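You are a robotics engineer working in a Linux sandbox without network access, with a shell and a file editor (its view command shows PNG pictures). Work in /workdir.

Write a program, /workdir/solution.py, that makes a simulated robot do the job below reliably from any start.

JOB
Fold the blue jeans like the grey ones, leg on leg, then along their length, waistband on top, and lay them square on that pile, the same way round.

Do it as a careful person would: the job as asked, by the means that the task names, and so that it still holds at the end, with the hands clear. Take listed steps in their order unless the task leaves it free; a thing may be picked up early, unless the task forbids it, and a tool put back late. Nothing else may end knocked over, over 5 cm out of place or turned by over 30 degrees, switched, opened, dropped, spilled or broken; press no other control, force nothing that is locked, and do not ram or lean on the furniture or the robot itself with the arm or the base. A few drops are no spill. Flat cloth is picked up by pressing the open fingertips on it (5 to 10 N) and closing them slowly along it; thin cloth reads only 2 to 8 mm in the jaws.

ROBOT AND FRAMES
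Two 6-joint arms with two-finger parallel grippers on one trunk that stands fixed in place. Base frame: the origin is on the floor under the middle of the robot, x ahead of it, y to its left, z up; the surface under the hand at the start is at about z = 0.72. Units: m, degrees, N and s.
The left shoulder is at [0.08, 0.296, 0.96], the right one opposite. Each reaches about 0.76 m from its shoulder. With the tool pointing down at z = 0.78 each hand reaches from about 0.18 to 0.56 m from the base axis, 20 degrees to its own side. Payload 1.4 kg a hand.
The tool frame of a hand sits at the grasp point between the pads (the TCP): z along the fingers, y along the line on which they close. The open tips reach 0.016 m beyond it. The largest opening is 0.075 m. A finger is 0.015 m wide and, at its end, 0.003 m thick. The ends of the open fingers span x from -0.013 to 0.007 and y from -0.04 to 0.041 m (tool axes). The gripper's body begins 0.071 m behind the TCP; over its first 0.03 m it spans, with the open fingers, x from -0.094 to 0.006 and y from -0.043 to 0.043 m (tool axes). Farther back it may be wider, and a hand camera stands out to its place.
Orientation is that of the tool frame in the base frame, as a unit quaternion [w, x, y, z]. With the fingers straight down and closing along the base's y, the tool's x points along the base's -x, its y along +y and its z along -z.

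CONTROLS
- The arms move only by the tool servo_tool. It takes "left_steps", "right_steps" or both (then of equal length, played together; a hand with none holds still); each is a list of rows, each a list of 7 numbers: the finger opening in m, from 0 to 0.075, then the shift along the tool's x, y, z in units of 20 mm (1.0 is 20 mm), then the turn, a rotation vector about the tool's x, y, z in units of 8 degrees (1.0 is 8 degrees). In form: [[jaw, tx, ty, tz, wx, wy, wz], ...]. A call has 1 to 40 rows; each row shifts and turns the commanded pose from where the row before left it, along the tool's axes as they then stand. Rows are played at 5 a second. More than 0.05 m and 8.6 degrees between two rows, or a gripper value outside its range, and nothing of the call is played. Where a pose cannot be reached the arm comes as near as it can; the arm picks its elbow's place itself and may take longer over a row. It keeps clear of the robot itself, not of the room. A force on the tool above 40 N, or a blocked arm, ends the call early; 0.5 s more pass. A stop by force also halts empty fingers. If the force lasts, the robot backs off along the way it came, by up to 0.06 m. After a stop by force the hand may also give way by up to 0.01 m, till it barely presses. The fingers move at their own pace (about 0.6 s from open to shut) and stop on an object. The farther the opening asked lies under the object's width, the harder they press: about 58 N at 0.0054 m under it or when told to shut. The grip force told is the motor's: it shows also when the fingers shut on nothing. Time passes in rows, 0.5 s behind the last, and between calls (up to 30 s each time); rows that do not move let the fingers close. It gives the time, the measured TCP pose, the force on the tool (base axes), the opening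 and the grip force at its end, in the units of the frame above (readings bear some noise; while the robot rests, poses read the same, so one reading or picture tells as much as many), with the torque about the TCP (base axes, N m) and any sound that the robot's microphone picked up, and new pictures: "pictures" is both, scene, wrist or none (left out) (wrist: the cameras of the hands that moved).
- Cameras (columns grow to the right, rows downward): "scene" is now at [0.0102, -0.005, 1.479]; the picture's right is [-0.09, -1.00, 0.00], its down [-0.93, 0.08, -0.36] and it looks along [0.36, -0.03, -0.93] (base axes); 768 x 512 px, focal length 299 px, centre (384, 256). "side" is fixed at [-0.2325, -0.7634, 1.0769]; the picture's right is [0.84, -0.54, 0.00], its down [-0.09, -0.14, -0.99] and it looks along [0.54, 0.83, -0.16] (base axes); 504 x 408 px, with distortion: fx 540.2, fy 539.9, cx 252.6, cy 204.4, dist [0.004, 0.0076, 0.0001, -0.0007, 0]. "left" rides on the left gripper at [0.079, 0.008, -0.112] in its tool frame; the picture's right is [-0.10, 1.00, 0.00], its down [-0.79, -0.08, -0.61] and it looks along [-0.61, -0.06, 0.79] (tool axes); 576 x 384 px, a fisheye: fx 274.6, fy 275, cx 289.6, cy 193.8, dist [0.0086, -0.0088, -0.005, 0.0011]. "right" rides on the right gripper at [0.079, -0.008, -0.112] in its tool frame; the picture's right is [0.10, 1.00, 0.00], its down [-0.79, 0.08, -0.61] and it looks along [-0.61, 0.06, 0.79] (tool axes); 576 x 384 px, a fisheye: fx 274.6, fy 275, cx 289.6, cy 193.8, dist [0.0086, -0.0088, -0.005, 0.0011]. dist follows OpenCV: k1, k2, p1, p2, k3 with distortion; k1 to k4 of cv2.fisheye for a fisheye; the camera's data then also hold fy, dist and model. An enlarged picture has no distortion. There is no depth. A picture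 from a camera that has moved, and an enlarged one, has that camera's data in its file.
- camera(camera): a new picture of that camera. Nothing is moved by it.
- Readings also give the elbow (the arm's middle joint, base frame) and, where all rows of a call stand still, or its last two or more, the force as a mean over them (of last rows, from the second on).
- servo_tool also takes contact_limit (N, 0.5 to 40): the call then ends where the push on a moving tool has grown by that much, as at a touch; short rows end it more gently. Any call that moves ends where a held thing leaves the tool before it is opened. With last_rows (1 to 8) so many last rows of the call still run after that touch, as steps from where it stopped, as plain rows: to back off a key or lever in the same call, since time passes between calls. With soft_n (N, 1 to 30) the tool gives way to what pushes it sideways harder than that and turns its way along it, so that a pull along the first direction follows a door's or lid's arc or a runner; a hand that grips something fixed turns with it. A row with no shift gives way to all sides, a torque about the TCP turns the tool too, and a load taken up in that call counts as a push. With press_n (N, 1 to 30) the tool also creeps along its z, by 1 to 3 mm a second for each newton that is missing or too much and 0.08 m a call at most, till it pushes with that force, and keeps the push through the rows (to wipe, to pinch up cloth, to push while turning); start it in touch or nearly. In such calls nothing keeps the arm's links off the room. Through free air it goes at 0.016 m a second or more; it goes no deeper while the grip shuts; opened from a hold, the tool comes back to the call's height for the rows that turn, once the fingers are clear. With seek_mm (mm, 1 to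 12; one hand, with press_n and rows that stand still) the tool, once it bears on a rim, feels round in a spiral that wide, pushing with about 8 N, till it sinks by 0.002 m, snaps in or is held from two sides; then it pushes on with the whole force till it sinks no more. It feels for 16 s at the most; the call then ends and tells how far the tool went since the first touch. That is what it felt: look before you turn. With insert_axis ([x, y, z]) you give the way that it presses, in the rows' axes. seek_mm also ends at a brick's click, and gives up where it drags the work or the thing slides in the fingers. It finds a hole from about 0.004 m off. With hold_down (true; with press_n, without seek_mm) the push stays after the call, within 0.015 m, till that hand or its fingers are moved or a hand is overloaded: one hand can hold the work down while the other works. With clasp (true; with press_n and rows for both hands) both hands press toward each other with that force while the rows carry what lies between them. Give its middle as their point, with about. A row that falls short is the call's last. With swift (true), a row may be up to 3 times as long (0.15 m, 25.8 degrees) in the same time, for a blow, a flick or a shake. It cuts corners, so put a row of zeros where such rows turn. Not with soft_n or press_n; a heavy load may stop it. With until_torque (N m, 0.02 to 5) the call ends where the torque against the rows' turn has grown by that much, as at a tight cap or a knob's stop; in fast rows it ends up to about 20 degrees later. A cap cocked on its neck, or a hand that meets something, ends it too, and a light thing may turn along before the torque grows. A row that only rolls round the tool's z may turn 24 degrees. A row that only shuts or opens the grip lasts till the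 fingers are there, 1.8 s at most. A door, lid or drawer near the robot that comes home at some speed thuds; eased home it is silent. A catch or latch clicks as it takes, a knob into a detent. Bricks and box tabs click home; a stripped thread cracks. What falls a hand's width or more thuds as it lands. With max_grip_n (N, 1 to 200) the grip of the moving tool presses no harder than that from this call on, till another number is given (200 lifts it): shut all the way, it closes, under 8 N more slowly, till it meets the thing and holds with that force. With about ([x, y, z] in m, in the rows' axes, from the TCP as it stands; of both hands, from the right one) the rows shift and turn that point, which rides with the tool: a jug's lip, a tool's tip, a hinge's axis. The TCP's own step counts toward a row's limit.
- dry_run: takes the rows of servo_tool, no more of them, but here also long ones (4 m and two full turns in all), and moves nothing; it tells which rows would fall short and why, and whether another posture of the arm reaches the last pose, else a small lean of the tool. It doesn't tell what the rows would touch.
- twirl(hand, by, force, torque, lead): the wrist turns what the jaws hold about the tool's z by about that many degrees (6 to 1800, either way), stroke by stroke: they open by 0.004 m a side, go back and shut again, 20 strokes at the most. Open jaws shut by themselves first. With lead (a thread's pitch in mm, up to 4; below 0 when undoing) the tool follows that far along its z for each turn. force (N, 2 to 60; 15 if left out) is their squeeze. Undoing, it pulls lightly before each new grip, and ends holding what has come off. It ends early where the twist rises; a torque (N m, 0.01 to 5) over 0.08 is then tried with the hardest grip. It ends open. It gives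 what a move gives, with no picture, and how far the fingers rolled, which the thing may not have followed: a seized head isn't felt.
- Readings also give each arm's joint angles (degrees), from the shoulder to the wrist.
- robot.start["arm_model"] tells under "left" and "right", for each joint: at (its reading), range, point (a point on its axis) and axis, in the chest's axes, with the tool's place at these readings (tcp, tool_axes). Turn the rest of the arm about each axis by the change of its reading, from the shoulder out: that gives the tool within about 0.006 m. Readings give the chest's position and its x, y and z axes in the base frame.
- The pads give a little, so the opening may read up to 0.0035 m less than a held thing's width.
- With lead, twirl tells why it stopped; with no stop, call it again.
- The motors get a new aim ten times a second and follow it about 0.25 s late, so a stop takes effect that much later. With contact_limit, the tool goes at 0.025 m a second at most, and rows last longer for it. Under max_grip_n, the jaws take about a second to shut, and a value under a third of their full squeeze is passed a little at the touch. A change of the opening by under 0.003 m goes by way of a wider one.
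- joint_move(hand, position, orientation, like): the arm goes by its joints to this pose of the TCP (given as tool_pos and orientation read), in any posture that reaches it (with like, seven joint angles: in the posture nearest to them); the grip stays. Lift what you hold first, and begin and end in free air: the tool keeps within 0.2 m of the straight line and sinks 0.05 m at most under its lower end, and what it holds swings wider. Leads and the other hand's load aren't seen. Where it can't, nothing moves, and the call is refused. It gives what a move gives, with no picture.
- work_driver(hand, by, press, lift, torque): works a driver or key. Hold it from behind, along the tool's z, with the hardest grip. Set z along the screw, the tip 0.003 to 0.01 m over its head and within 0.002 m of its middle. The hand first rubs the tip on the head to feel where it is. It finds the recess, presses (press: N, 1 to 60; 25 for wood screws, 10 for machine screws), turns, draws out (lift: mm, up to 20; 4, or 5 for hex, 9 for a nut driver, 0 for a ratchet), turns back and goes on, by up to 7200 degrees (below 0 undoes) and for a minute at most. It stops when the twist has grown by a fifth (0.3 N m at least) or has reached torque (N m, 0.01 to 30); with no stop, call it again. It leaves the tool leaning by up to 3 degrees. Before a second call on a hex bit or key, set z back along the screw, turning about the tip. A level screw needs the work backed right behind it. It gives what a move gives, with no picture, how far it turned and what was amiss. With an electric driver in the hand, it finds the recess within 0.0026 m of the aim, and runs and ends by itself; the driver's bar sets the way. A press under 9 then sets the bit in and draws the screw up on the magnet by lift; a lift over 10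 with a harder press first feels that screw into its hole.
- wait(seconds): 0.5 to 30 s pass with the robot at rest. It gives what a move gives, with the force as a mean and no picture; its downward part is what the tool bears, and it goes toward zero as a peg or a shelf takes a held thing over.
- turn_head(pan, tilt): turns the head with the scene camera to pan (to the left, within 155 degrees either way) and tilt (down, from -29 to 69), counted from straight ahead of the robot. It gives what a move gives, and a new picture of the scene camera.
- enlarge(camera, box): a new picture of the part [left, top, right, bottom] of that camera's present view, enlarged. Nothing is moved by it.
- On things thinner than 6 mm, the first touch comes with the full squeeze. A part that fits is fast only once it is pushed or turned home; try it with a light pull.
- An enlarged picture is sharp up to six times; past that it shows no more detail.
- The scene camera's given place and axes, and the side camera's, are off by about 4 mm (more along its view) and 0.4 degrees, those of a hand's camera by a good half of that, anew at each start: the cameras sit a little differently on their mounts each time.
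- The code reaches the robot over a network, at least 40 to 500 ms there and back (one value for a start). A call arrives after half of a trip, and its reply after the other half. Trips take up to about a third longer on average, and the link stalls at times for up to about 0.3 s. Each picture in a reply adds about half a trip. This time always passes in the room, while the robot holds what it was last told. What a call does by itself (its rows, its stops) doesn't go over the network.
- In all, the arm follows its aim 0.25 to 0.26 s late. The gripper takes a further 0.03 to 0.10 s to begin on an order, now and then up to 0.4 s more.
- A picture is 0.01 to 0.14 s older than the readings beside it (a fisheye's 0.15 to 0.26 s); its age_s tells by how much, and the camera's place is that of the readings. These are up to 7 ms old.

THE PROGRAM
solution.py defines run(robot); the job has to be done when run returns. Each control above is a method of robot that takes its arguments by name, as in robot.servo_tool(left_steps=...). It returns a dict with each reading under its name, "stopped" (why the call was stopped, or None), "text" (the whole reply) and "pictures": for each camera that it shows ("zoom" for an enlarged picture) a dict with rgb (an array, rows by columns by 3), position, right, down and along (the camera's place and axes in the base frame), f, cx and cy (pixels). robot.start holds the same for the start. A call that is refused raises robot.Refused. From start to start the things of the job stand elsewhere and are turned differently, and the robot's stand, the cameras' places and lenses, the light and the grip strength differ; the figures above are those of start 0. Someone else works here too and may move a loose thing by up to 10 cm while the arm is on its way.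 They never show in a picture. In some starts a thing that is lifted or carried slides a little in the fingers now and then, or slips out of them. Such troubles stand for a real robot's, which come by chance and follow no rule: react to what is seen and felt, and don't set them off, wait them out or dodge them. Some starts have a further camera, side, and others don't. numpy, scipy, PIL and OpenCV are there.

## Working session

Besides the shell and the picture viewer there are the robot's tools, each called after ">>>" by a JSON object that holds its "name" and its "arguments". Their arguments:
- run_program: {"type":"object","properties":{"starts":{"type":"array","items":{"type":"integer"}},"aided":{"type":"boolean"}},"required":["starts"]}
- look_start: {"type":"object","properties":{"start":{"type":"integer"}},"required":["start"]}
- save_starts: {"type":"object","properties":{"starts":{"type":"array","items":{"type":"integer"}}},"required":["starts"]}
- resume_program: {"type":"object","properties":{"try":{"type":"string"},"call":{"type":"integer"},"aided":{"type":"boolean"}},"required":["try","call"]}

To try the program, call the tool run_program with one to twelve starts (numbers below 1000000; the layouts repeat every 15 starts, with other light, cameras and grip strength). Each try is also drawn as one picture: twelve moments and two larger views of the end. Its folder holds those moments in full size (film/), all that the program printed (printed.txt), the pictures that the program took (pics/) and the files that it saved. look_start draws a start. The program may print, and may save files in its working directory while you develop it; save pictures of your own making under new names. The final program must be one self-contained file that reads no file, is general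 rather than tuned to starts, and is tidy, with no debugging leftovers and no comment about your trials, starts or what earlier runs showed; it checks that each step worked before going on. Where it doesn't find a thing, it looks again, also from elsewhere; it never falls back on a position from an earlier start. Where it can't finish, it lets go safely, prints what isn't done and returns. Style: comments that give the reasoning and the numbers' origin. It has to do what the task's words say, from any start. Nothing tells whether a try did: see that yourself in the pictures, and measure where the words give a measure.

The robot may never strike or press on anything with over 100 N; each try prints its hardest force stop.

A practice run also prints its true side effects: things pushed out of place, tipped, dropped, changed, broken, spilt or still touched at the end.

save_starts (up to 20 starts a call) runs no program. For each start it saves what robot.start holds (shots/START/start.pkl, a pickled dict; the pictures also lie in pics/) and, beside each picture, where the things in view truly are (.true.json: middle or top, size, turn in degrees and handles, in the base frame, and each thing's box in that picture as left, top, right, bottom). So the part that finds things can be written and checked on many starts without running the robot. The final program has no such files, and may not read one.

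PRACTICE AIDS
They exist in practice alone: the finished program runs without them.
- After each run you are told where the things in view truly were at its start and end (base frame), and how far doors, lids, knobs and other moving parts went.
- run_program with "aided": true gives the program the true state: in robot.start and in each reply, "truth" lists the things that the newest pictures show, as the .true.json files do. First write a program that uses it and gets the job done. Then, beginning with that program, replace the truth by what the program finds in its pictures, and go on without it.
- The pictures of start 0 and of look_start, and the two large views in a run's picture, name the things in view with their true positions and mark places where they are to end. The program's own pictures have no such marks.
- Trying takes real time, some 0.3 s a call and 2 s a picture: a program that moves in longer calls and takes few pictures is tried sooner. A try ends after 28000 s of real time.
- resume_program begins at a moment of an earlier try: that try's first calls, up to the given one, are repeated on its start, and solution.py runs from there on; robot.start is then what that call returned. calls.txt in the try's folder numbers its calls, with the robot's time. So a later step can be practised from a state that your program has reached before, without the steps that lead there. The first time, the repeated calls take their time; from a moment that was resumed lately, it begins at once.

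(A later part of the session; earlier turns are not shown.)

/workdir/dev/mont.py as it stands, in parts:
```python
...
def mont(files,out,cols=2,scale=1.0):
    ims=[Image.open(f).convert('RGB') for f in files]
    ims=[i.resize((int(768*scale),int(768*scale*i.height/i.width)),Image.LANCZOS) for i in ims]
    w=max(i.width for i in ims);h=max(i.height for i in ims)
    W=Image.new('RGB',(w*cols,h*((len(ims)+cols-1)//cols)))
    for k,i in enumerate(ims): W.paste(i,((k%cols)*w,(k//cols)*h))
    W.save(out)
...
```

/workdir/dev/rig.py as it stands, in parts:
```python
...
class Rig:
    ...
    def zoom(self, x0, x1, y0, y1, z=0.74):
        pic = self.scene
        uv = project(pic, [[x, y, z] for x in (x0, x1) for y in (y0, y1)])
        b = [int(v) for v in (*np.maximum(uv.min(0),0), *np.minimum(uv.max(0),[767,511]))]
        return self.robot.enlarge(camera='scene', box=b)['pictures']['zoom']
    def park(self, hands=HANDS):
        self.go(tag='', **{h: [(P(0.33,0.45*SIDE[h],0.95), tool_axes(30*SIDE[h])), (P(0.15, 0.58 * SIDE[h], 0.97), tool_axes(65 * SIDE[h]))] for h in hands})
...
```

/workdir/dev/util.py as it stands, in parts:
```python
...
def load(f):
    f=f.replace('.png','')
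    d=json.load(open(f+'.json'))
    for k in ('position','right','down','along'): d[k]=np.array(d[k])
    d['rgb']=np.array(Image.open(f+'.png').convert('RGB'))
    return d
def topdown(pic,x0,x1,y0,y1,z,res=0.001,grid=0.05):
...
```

```bash
cd /workdir/dev; cat exp8.py util.py td.py last.py mont.py show.sh
```

```text
def run(robot):
    g=Rig(robot)
    V={286.1:(0.03,0.025,0,-25,1),357.5:(0.06,0.025,0,-25,1),298.8:(0.09,0.03,0,-25,1),288.6:(0.06,0.05,0,-10,1),359.3:(0.03,0.05,25,-20,1),319.7:(0.06,0.03,25,-20,0)}
    sl,slack,yawr,leanr,back=V[robot.start['pictures']['scene']['f']]
    print(sl,slack,yawr,leanr,back)
    g.scene=robot.turn_head(pan=0,tilt=62)['pictures']['scene']
    c=[t for t in robot.start['truth'] if t['name']=='blue jeans'][0]['centre']
    O=P(c[0]+0.020,c[1]+0.361,0); a=np.radians(-93.4); S=P(np.cos(a),np.sin(a),0); T=P(-S[1],S[0],0)
    J=lambda s,t,z:O+s*S+t*T+P(0,0,TABLE+z)
    edge=lambda s:np.interp(s,[0.03,0.08,0.12,0.16,0.18,0.22,0.45,0.7],[0.139,0.163,0.177,0.185,0.187,0.2,0.194,0.202])
    yl=np.degrees(np.arctan2(edge(sl+0.02)-edge(sl-0.02),0.04))-3
    Rr={'left':tool_axes(yl,28,yl),'right':tool_axes(-3,28,-3)}
    out={'left':P(np.cos(np.radians(yl)),np.sin(np.radians(yl)),0),'right':T}
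    s={'left':sl,'right':0.682}; inset=0.004
    at={h:J(s[h],edge(s[h])-inset,0.003) for h in HANDS}
    up=lambda z:P(0,0,z)
    g.go(**{h:(at[h]+up(0.04),Rr[h]) for h in HANDS},jaw=0.05,tag='')
    for k in range(3):
        g.go(**{h:[(at[h]+up(0.015),Rr[h]),(at[h],Rr[h])] for h in HANDS},step=0.012,tag='')
        r=g.still(HANDS,[0.05]*3,[3,5,5],tag='',pictures='wrist')
        e={h:edge_ahead(r['pictures'][h],g.tip(h)[0],out[h]) for h in HANDS}
        print('edge',np.round(list(e.values()),4),[r[h+'_force'][2] for h in HANDS])
        if k==2 or max(abs(v-inset) for v in e.values())<0.003: break
        g.go(**{h:(at[h]+up(0.015),Rr[h]) for h in HANDS},step=0.012,tag='')
        for h in HANDS: at[h]=at[h]+out[h]*(e[h]-inset)
    r=g.close(HANDS,0.006,tag='');print('w',r['left_gripper_width'],r['right_gripper_width'])
    tl=edge(sl)-inset; sl0=sl; sr0=0.682
    SL=lambda u:sl0+(0.006+slack*0.3)*(1-back*max(0,(u-0.7)/0.3)); SR=lambda u:sr0-(0.018+slack*0.7)*(1-0.7*back*max(0,(u-0.7)/0.3))
    L=[(J(SL(0),tl-0.02,0.05),Rr['left'])];R=[(J(SR(0),0.175,0.06),Rr['right'])]
    ts=[(0.12,0.115),(0.05,0.135),(-0.02,0.125),(-0.07,0.105),(-0.115,0.075),(-0.15,0.045),(-0.178,0.014)]
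    ths=[45,70,92,110,130,152,174]
    for k,(th,(t,z)) in enumerate(zip(ths,ts)):
        c,s=np.cos(np.radians(th)),np.sin(np.radians(th))
        u=(k+1)/7
        rl=tl-0.012-0.012*u
        L.append((J(SL(u),rl*c,0.003+0.95*rl*s),tool_axes(yl-2*yl*u,28-18*u,0))); R.append((J(SR(u),t,z),tool_axes(yawr*u,28+(leanr-28)*u,0)))
    g.go(left=L[:4],right=R[:4],tag='',step=0.025)
    g.zoom(0.2,0.7,-0.3,0.55)
    g.go(left=L[4:],right=R[4:],tag='',step=0.025,opts=dict(pictures='wrist'))
    g.close(HANDS,0.01,0.03,tag='')
    g.go(**{h:(g.hand[h].aim[0]+P(0.0,0,0.06),g.hand[h].aim[1]) for h in HANDS},step=0.02,tag='')
    g.park()
    g.zoom(0.2,0.7,-0.3,0.55)
from base import *
import json,glob
from PIL import Image
np.set_printoptions(precision=4,suppress=True,linewidth=200)
def load(f):
    f=f.replace('.png','')
    d=json.load(open(f+'.json'))
    for k in ('position','right','down','along'): d[k]=np.array(d[k])
    d['rgb']=np.array(Image.open(f+'.png').convert('RGB'))
    return d
def topdown(pic,x0,x1,y0,y1,z,res=0.001,grid=0.05):
    X,Y=np.meshgrid(np.arange(x1,x0,-res),np.arange(y1,y0,-res),indexing='ij')
    uv=project(pic,np.stack([X,Y,np.full_like(X,z)],-1)).astype(np.float32)-0.5
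    im=cv2.remap(pic['rgb'],uv[...,0],uv[...,1],cv2.INTER_CUBIC)
    if grid:
        for x in np.arange(np.ceil(x0/grid)*grid,x1,grid):
            for y in np.arange(np.ceil(y0/grid)*grid,y1,grid):
                cv2.circle(im,(int(round((y1-y)/res)),int(round((x1-x)/res))),1,(255,255,0),-1)
        for x in np.arange(np.ceil(x0/0.1)*0.1,x1,0.1): cv2.putText(im,'%.1f'%x,(0,int((x1-x)/res)+4),0,0.4,(255,255,0))
        for y in np.arange(np.ceil(y0/0.1)*0.1,y1,0.1): cv2.putText(im,'%.1f'%y,(int((y1-y)/res)-12,12),0,0.4,(255,255,0))
    return im
from util import *
import sys
def td(files,box=(0.18,0.68,-0.28,0.55),z=0.728,res=0.001,cols=1,gain=1.4):
    ims=[]
    for k,f in enumerate(files):
        a=topdown(load(f),*box,z,res); a=np.clip(a*gain,0,255).astype(np.uint8); ims.append(a)
    while len(ims)%cols: ims.append(ims[0]*0)
    Image.fromarray(np.vstack([np.hstack(ims[i:i+cols]) for i in range(0,len(ims),cols)])).save('/workdir/pics/m.png')
if __name__=='__main__':
    td(sys.argv[1:])
from td import *
import os,re
# last.py idx cols res x0 x1 y0 y1 [run]
idx=int(sys.argv[1]); cols=int(sys.argv[2]); res=float(sys.argv[3]); box=tuple(map(float,sys.argv[4:8]))
R=sys.argv[8] if len(sys.argv)>8 else sorted(os.listdir('/workdir/runs'))[-1][:3]
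ds=sorted(glob.glob(f'/workdir/runs/{R}_*'),key=lambda d:int(re.findall(r'start(\d+)',d)[0]))
print([os.path.basename(d) for d in ds])
td([sorted(glob.glob(d+'/pics/*zoom.png'))[idx] for d in ds],box=box,cols=cols,res=res)
import sys
from PIL import Image
def mont(files,out,cols=2,scale=1.0):
    ims=[Image.open(f).convert('RGB') for f in files]
    ims=[i.resize((int(768*scale),int(768*scale*i.height/i.width)),Image.LANCZOS) for i in ims]
    w=max(i.width for i in ims);h=max(i.height for i in ims)
    W=Image.new('RGB',(w*cols,h*((len(ims)+cols-1)//cols)))
    for k,i in enumerate(ims): W.paste(i,((k%cols)*w,(k//cols)*h))
    W.save(out)
if __name__=='__main__':
    mont(sys.argv[3:],'/workdir/pics/m.png',int(sys.argv[1]),float(sys.argv[2]))
#!/bin/bash
# show.sh run cols scale [grep pattern]
cd /workdir; F=$(ls runs/$1*/pics/*.png | grep -v -e /000_ -e scene | grep -E "${4:-.}"); python3 dev/mont.py $2 $3 $F; echo $F | xargs -n1 basename | tr '\n' ' '; date
```

View /workdir/start0/pics/000_scene.png

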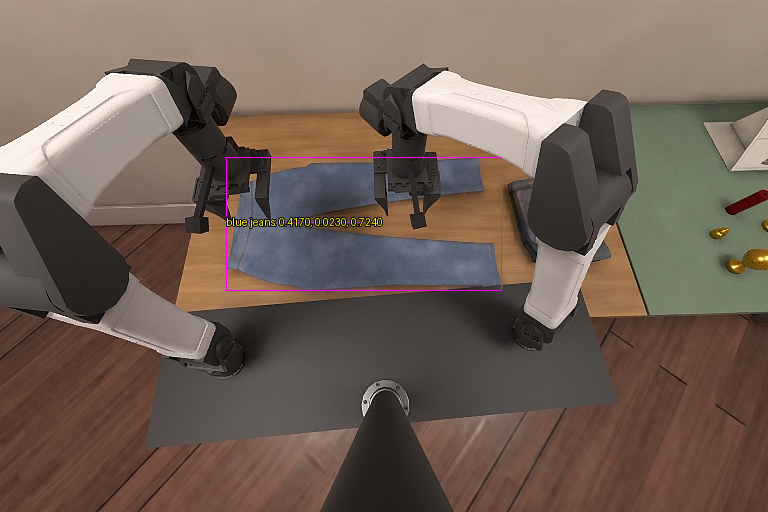

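```bash
cd /workdir/dev; python3 last.py 1 2 0.0012 0.18 0.68 -0.28 0.55 012; ls ../runs/004_start4/pics ../runs/003_start4/pics ../runs/002_start11/pics; cat ../shots/0/pics/000_scene.true.json | head -60
```

```text
['012_start4', '012_start19', '012_start34', '012_start49', '012_start64', '012_start79']
../runs/002_start11/pics:
000_left.json
000_left.png
000_right.json
000_right.png
000_scene.json
000_scene.png
000_side.json
000_side.png

../runs/003_start4/pics:
000_left.json
000_left.png
000_right.json
000_right.png
000_scene.json
000_scene.png
000_side.json
000_side.png
004_scene.json
004_scene.png
005_scene.json
005_scene.png
006_zoom.json
006_zoom.png
009_right.json
009_right.png
012_right.json
012_right.png
015_right.json
015_right.png
019_right.json
019_right.png

../runs/004_start4/pics:
000_left.json
000_left.png
000_right.json
000_right.png
000_scene.json
000_scene.png
000_side.json
000_side.png
004_scene.json
004_scene.png
005_zoom.json
005_zoom.png
006_zoom.json
006_zoom.png
007_zoom.json
007_zoom.png
008_zoom.json
008_zoom.png
013_right.json
013_right.png
014_zoom.json
014_zoom.png
019_zoom.json
019_zoom.png
{"time_s": 0.0, "things": [{"name": "blue jeans", "centre": [0.417, 0.023, 0.724], "corners": [[0.301, 0.391, 0.732], [0.194, -0.32, 0.729], [0.599, -0.343, 0.729], [0.577, 0.376, 0.728]], "top_z": 0.739, "box": [226, 157, 501, 290]}]}
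```

View /workdir/pics/m.png

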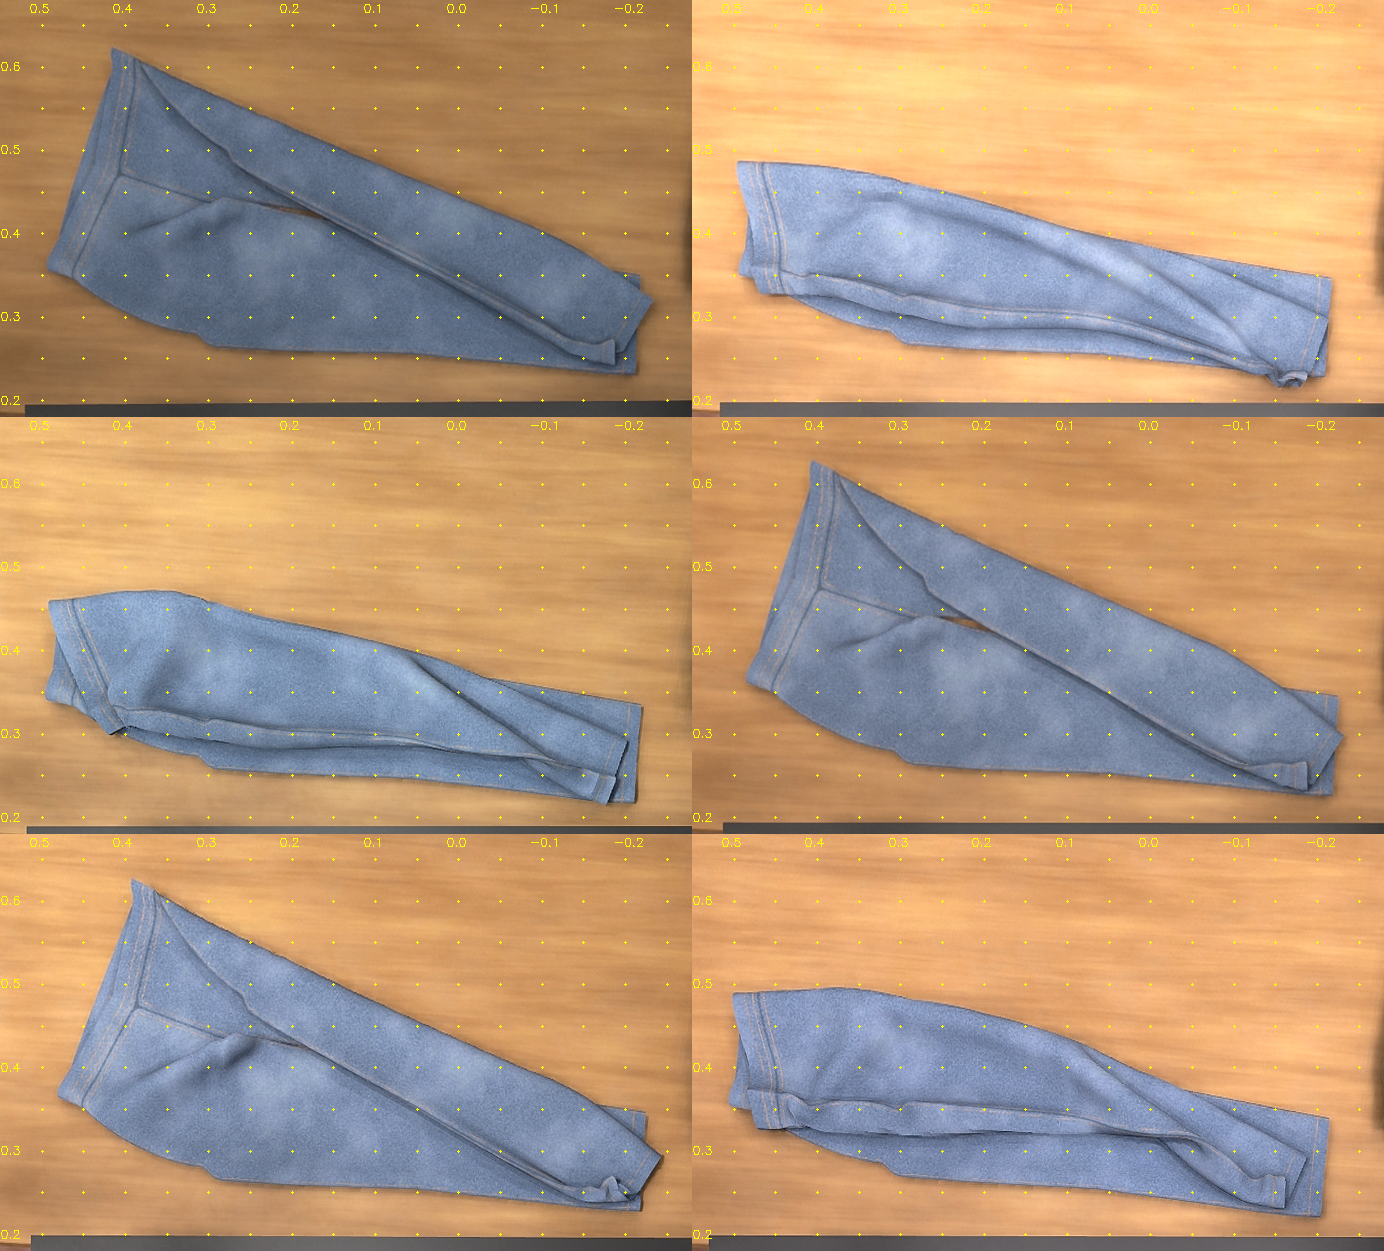

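```bash
cd /workdir; python3 dev/mont.py 2 1 runs/004_start4/pics/00[5678]_zoom.png
```

```text
(no output)
```

View /workdir/pics/m.png

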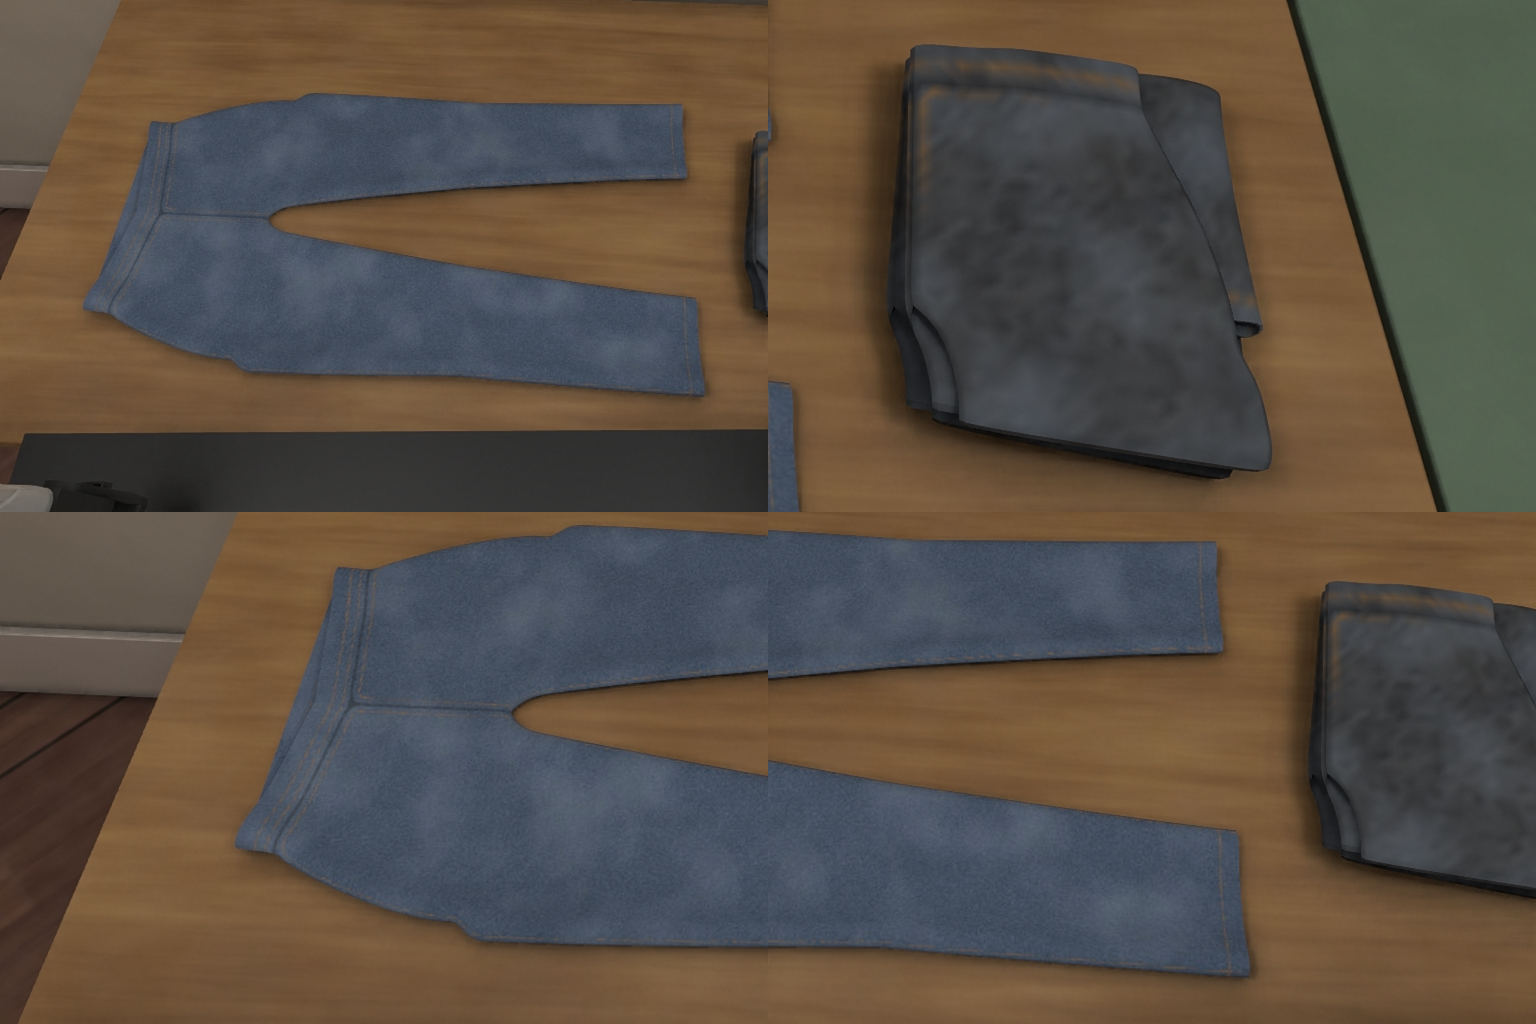

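```bash
cd /workdir/dev; python3 last.py -1 2 0.0012 0.18 0.68 -0.28 0.55 011; head -8 exp7.py; head -3 ../runs/011_start*/printed.txt | cut -c1-100
```

```text
['011_start4', '011_start19', '011_start34', '011_start49', '011_start64', '011_start79']
def run(robot):
    g=Rig(robot)
    g.scene=robot.turn_head(pan=0,tilt=62)['pictures']['scene']
    c=[t for t in robot.start['truth'] if t['name']=='blue jeans'][0]['centre']
    O=P(c[0]+0.018,c[1]+0.361,0); a=np.radians(-93.2); S=P(np.cos(a),np.sin(a),0); T=P(-S[1],S[0],0)
    J=lambda s,t,z:O+s*S+t*T+P(0,0,TABLE+z)
    R=tool_axes(0,25,0)
    tests=[(0.035,4,0.004,0.007),(0.05,4,0.004,0.007),(0.05,8,0.004,0.007),(0.05,8,0.05,0.007),(0.07,6,0.004,0.004),(0.03,8,0.004,0.010)]
==> ../runs/011_start19/printed.txt <==
0.15 0.0 0 -25
edge {'left': np.float64(0.0020000000000000573), 'right': np.float64(0.0045000000000000595)} [10.3, 
close  t=11.0 L [0.642 0.327 0.726] err [ 0. -2.  3.] [-0. -0.  0.] F [-5.1, 0.6, 9.9] w 0.0051 

==> ../runs/011_start34/printed.txt <==
0.09 0.0 -80 -5
edge {'left': np.float64(0.008000000000000063), 'right': np.float64(-0.0024999999999999467)} [9.6, 9
edge {'left': np.float64(-0.0019999999999999463), 'right': np.float64(0.012000000000000066)} [8.4, 9

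==> ../runs/011_start4/printed.txt <==
0.235 0.0 0 -25
edge {'left': np.float64(0.0025000000000000577), 'right': np.float64(0.00500000000000006)} [9.2, 9.5
close  t=10.4 L [0.655 0.242 0.726] err [ 2. -2.  4.] [ 0. -1. -1.] F [-8.6, 1.5, 10.1] w 0.0042 

==> ../runs/011_start49/printed.txt <==
0.15 0.025 -80 -5
edge {'left': np.float64(0.011000000000000065), 'right': np.float64(0.00550000000000006)} [10.5, 9.2
edge {'left': np.float64(0.003000000000000058), 'right': np.float64(0.00500000000000006)} [10.4, 7.1

==> ../runs/011_start64/printed.txt <==
0.235 0.025 0 -25
edge {'left': np.float64(0.00550000000000006), 'right': np.float64(0.009500000000000064)} [10.6, 9.1
edge {'left': np.float64(0.000500000000000056), 'right': np.float64(0.008500000000000063)} [9.3, 7.6

==> ../runs/011_start79/printed.txt <==
0.19 0.0 -40 -15
edge {'left': np.float64(-0.0009999999999999454), 'right': np.float64(0.0015000000000000568)} [10.1,
edge {'left': np.float64(0.006500000000000061), 'right': np.float64(0.00550000000000006)} [11.9, 10.
```

View /workdir/pics/m.png

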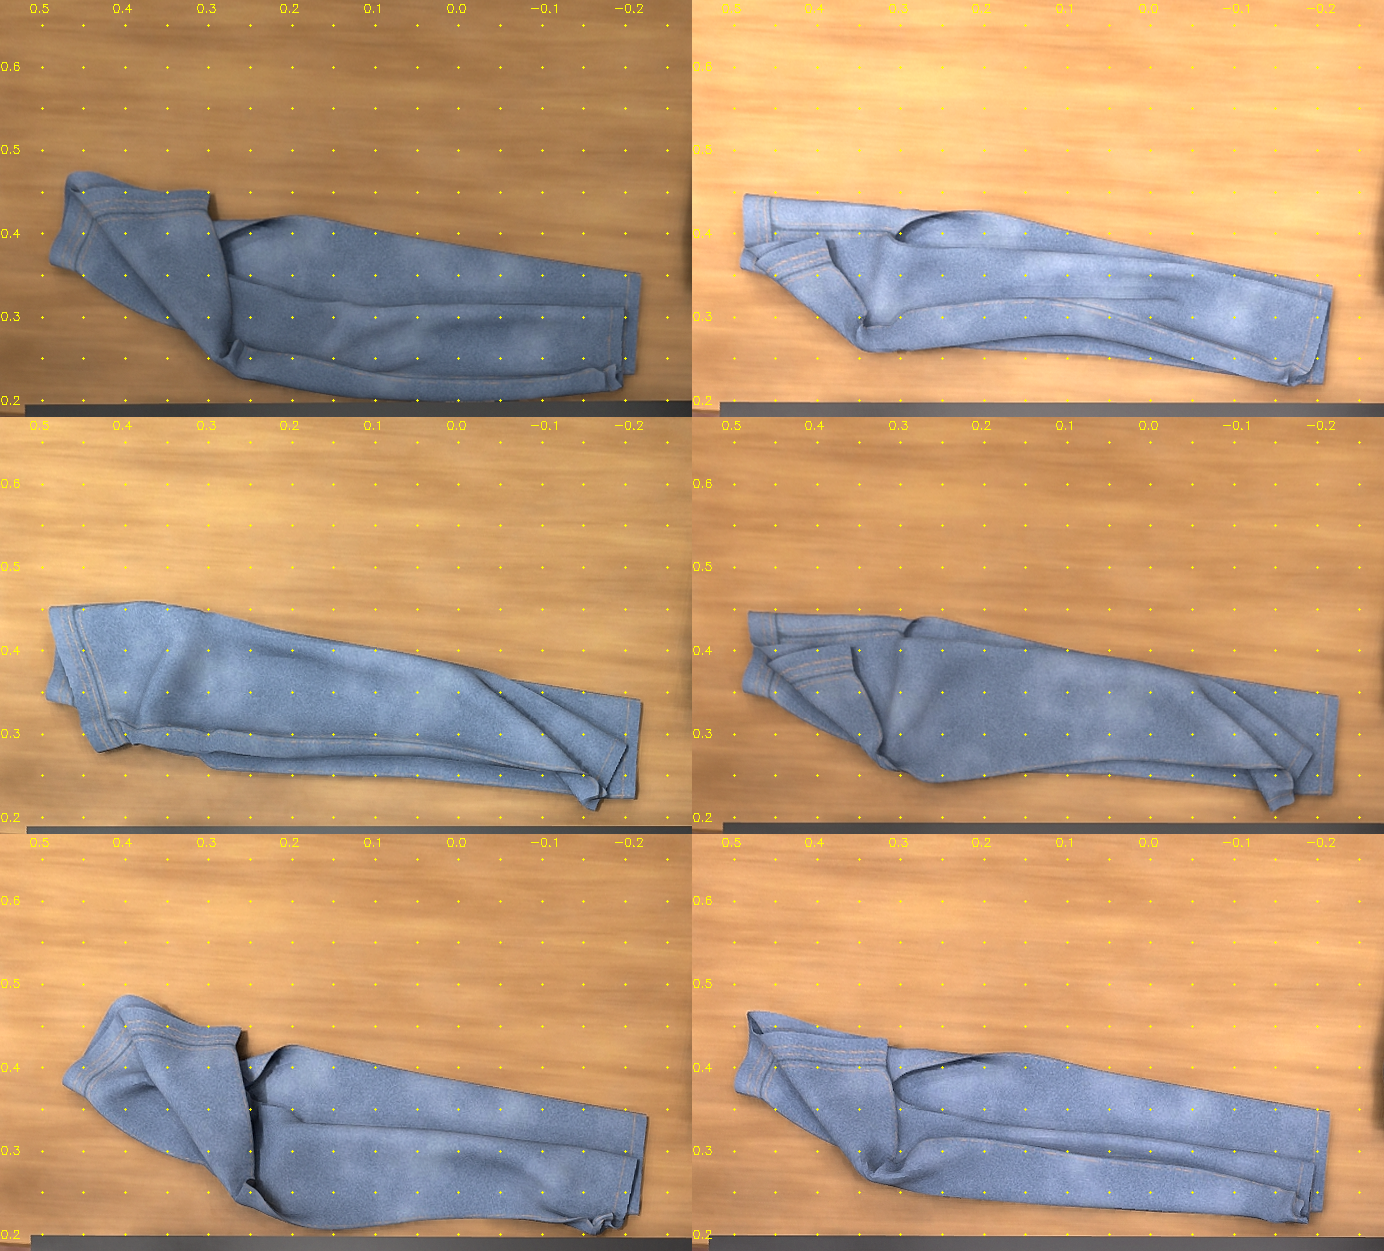

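```bash
cd /workdir/dev; cat > exp9.py <<'E'
def run(robot):
    g=Rig(robot)
    g.park()
    g.scene=robot.turn_head(pan=-5,tilt=60)['pictures']['scene']
    g.zoom(0.17,0.8,-0.6,0.6)
    g.zoom(0.17,0.75,-0.9,-0.2)
    print([ (t['name'],t['centre'],t.get('turn'),t.get('size')) for t in robot.start.get('truth',[])])
E
cat base.py rig.py exp9.py > ../solution.py; python3 - <<'E'
import pickle
for s in range(15):
    d=pickle.load(open(f'/workdir/shots/{s}/start.pkl','rb')); print(s,round(d['pictures']['scene']['f'],1),end='; ')
E
```

```text
0 299.4; 1 389.9; 2 321.4; 3 339.0; 4 286.1; 5 315.2; 6 391.1; 7 321.4; 8 393.7; 9 315.8; 10 352.1; 11 369.4; 12 383.8; 13 311.7; 14 368.5; 
```

>>> {"name": "run_program", "arguments": {"starts": [0,1,2,3,5,7,9,10,11,12,13,14], "aided": true}}

```text
start 0: the program ran to its end; ended at 6 s after 4 calls; force stops 0; side effects: none; picture: runs/013_start0/film.png
truly, at the start (base frame, m): blue jeans middle [0.417, 0.023, 0.724]
truly, at the end (base frame, m): blue jeans middle [0.417, 0.023, 0.724]; folded grey jeans middle [0.358, -0.507, 0.76], turned -88.0 degrees; folded grey jeans middle [0.366, -0.505, 0.733], turned -91.0 degrees; gold baseball topper middle [0.191, -0.952, 0.763], turned 45.0 degrees
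[('blue jeans', [0.417, 0.023, 0.724], None, None)]

start 1: the program ran to its end; ended at 7 s after 4 calls; force stops 0; side effects: none; picture: runs/013_start1/film.png
truly, at the start (base frame, m): blue jeans middle [0.417, 0.023, 0.724]
truly, at the end (base frame, m): blue jeans middle [0.417, 0.023, 0.724]; folded grey jeans middle [0.349, -0.503, 0.76], turned -76.0 degrees; folded grey jeans middle [0.357, -0.5, 0.733], turned -79.0 degrees; gold baseball topper middle [0.191, -0.952, 0.763], turned 45.0 degrees
[('blue jeans', [0.417, 0.023, 0.724], None, None)]

start 2: the program ran to its end; ended at 6 s after 4 calls; force stops 0; side effects: none; picture: runs/013_start2/film.png
truly, at the start (base frame, m): blue jeans middle [0.452, -0.154, 0.724]
truly, at the end (base frame, m): blue jeans middle [0.452, -0.154, 0.724]; folded grey jeans middle [0.398, -0.686, 0.76], turned -96.0 degrees; folded grey jeans middle [0.406, -0.686, 0.733], turned -98.0 degrees
[('blue jeans', [0.452, -0.154, 0.724], None, None)]

start 3: the program ran to its end; ended at 6 s after 4 calls; force stops 0; side effects: none; picture: runs/013_start3/film.png
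truly, at the start (base frame, m): blue jeans middle [0.487, 0.023, 0.724]
truly, at the end (base frame, m): blue jeans middle [0.487, 0.023, 0.724]; folded grey jeans middle [0.408, -0.523, 0.76], turned -92.0 degrees; folded grey jeans middle [0.416, -0.522, 0.733], turned -95.0 degrees; gold baseball topper middle [0.261, -0.952, 0.763], turned 45.0 degrees
[('blue jeans', [0.487, 0.023, 0.724], None, None)]

start 5: the program ran to its end; ended at 5 s after 4 calls; force stops 0; side effects: none; picture: runs/013_start5/film.png
truly, at the start (base frame, m): blue jeans middle [0.417, -0.048, 0.724]
truly, at the end (base frame, m): blue jeans middle [0.417, -0.048, 0.724]; folded grey jeans middle [0.375, -0.574, 0.76], turned -112.0 degrees; folded grey jeans middle [0.383, -0.576, 0.733], turned -115.0 degrees
[('blue jeans', [0.417, -0.048, 0.724], None, None)]

start 7: the program ran to its end; ended at 7 s after 4 calls; force stops 0; side effects: none; picture: runs/013_start7/film.png
truly, at the start (base frame, m): blue jeans middle [0.417, -0.048, 0.724]
truly, at the end (base frame, m): blue jeans middle [0.417, -0.048, 0.724]; folded grey jeans middle [0.364, -0.58, 0.76], turned -100.0 degrees; folded grey jeans middle [0.372, -0.581, 0.733], turned -103.0 degrees
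[('blue jeans', [0.417, -0.048, 0.724], None, None)]

start 9: the program ran to its end; ended at 6 s after 4 calls; force stops 0; side effects: none; picture: runs/013_start9/film.png
truly, at the start (base frame, m): blue jeans middle [0.452, -0.012, 0.724]
truly, at the end (base frame, m): blue jeans middle [0.452, -0.012, 0.724]; folded grey jeans middle [0.381, -0.554, 0.76], turned -91.0 degrees; folded grey jeans middle [0.389, -0.553, 0.733], turned -94.0 degrees
[('blue jeans', [0.452, -0.012, 0.724], None, None)]

start 10: the program ran to its end; ended at 6 s after 4 calls; force stops 0; side effects: none; picture: runs/013_start10/film.png
truly, at the start (base frame, m): blue jeans middle [0.417, 0.023, 0.724]
truly, at the end (base frame, m): blue jeans middle [0.417, 0.023, 0.724]; folded grey jeans middle [0.405, -0.505, 0.76], turned -108.0 degrees; folded grey jeans middle [0.413, -0.507, 0.733], turned -110.0 degrees; gold baseball topper middle [0.191, -0.952, 0.763], turned 45.0 degrees
[('blue jeans', [0.417, 0.023, 0.724], None, None)]

start 11: the program ran to its end; ended at 6 s after 4 calls; force stops 0; side effects: none; picture: runs/013_start11/film.png
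truly, at the start (base frame, m): blue jeans middle [0.487, 0.023, 0.724]
truly, at the end (base frame, m): blue jeans middle [0.487, 0.023, 0.724]; folded grey jeans middle [0.466, -0.465, 0.76], turned -111.0 degrees; folded grey jeans middle [0.473, -0.467, 0.733], turned -114.0 degrees; gold baseball topper middle [0.261, -0.952, 0.763], turned 45.0 degrees
[('blue jeans', [0.487, 0.023, 0.724], None, None)]

start 12: the program ran to its end; ended at 7 s after 4 calls; force stops 0; side effects: none; picture: runs/013_start12/film.png
truly, at the start (base frame, m): blue jeans middle [0.417, 0.023, 0.724]
truly, at the end (base frame, m): blue jeans middle [0.417, 0.023, 0.724]; folded grey jeans middle [0.393, -0.493, 0.76], turned -94.0 degrees; folded grey jeans middle [0.401, -0.493, 0.733], turned -97.0 degrees; gold baseball topper middle [0.191, -0.952, 0.763], turned 45.0 degrees
[('blue jeans', [0.417, 0.023, 0.724], None, None)]

start 13: the program ran to its end; ended at 7 s after 4 calls; force stops 0; side effects: none; picture: runs/013_start13/film.png
truly, at the start (base frame, m): blue jeans middle [0.417, 0.023, 0.724]; folded grey jeans middle [0.382, -0.49, 0.76], turned -81.0 degrees; folded grey jeans middle [0.39, -0.488, 0.733], turned -83.0 degrees
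truly, at the end (base frame, m): blue jeans middle [0.417, 0.023, 0.724]; folded grey jeans middle [0.382, -0.49, 0.76], turned -81.0 degrees; folded grey jeans middle [0.39, -0.488, 0.733], turned -83.0 degrees
[('blue jeans', [0.417, 0.023, 0.724], None, None), ('folded grey jeans', [0.382, -0.49, 0.76], None, [0.199, 0.264, 0.027]), ('folded grey jeans', [0.39, -0.488, 0.733], None, [0.199, 0.264, 0.027])]

start 14: the program ran to its end; ended at 8 s after 4 calls; force stops 0; side effects: none; picture: runs/013_start14/film.png
truly, at the start (base frame, m): blue jeans middle [0.452, -0.083, 0.724]
truly, at the end (base frame, m): blue jeans middle [0.452, -0.083, 0.724]; folded grey jeans middle [0.394, -0.619, 0.76], turned -93.0 degrees; folded grey jeans middle [0.402, -0.618, 0.733], turned -95.0 degrees
[('blue jeans', [0.452, -0.083, 0.724], None, None)]
```

```bash
cd /workdir/dev; python3 - <<'E'
from td import *
import os,re
ds=sorted(glob.glob('/workdir/runs/013_*'),key=lambda d:int(re.findall(r'start(\d+)',d)[0]))
T={0:(.358,-.507),1:(.349,-.503),2:(.398,-.686),3:(.408,-.523),5:(.375,-.574),7:(.364,-.58),9:(.381,-.554),10:(.405,-.505),11:(.466,-.465),12:(.393,-.493),13:(.382,-.49),14:(.394,-.619)}
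ims=[]
for d in ds:
    k=int(re.findall(r'start(\d+)',d)[0]); x,y=T[k]
    a=topdown(load(sorted(glob.glob(d+'/pics/*zoom.png'))[1]),x-.19,x+.19,y-.19,y+.19,0.774,0.001,grid=0)
    a=np.ascontiguousarray(a[:380,:380]); cv2.circle(a,(190,190),2,(255,255,0),-1); ims.append(a)
Image.fromarray(np.vstack([np.hstack(ims[i:i+4]) for i in range(0,12,4)])).save('/workdir/pics/m.png')
E
cd ..; python3 - <<'E'
import sys; sys.path.insert(0,'dev')
from mont import mont
import glob
mont([glob.glob(f'runs/013_start{k}/pics/00[1-9]_scene.png')[0] for k in (1,2,11,14)],'pics/m2.png',2,0.9)
E
```

```text
(no output)
```

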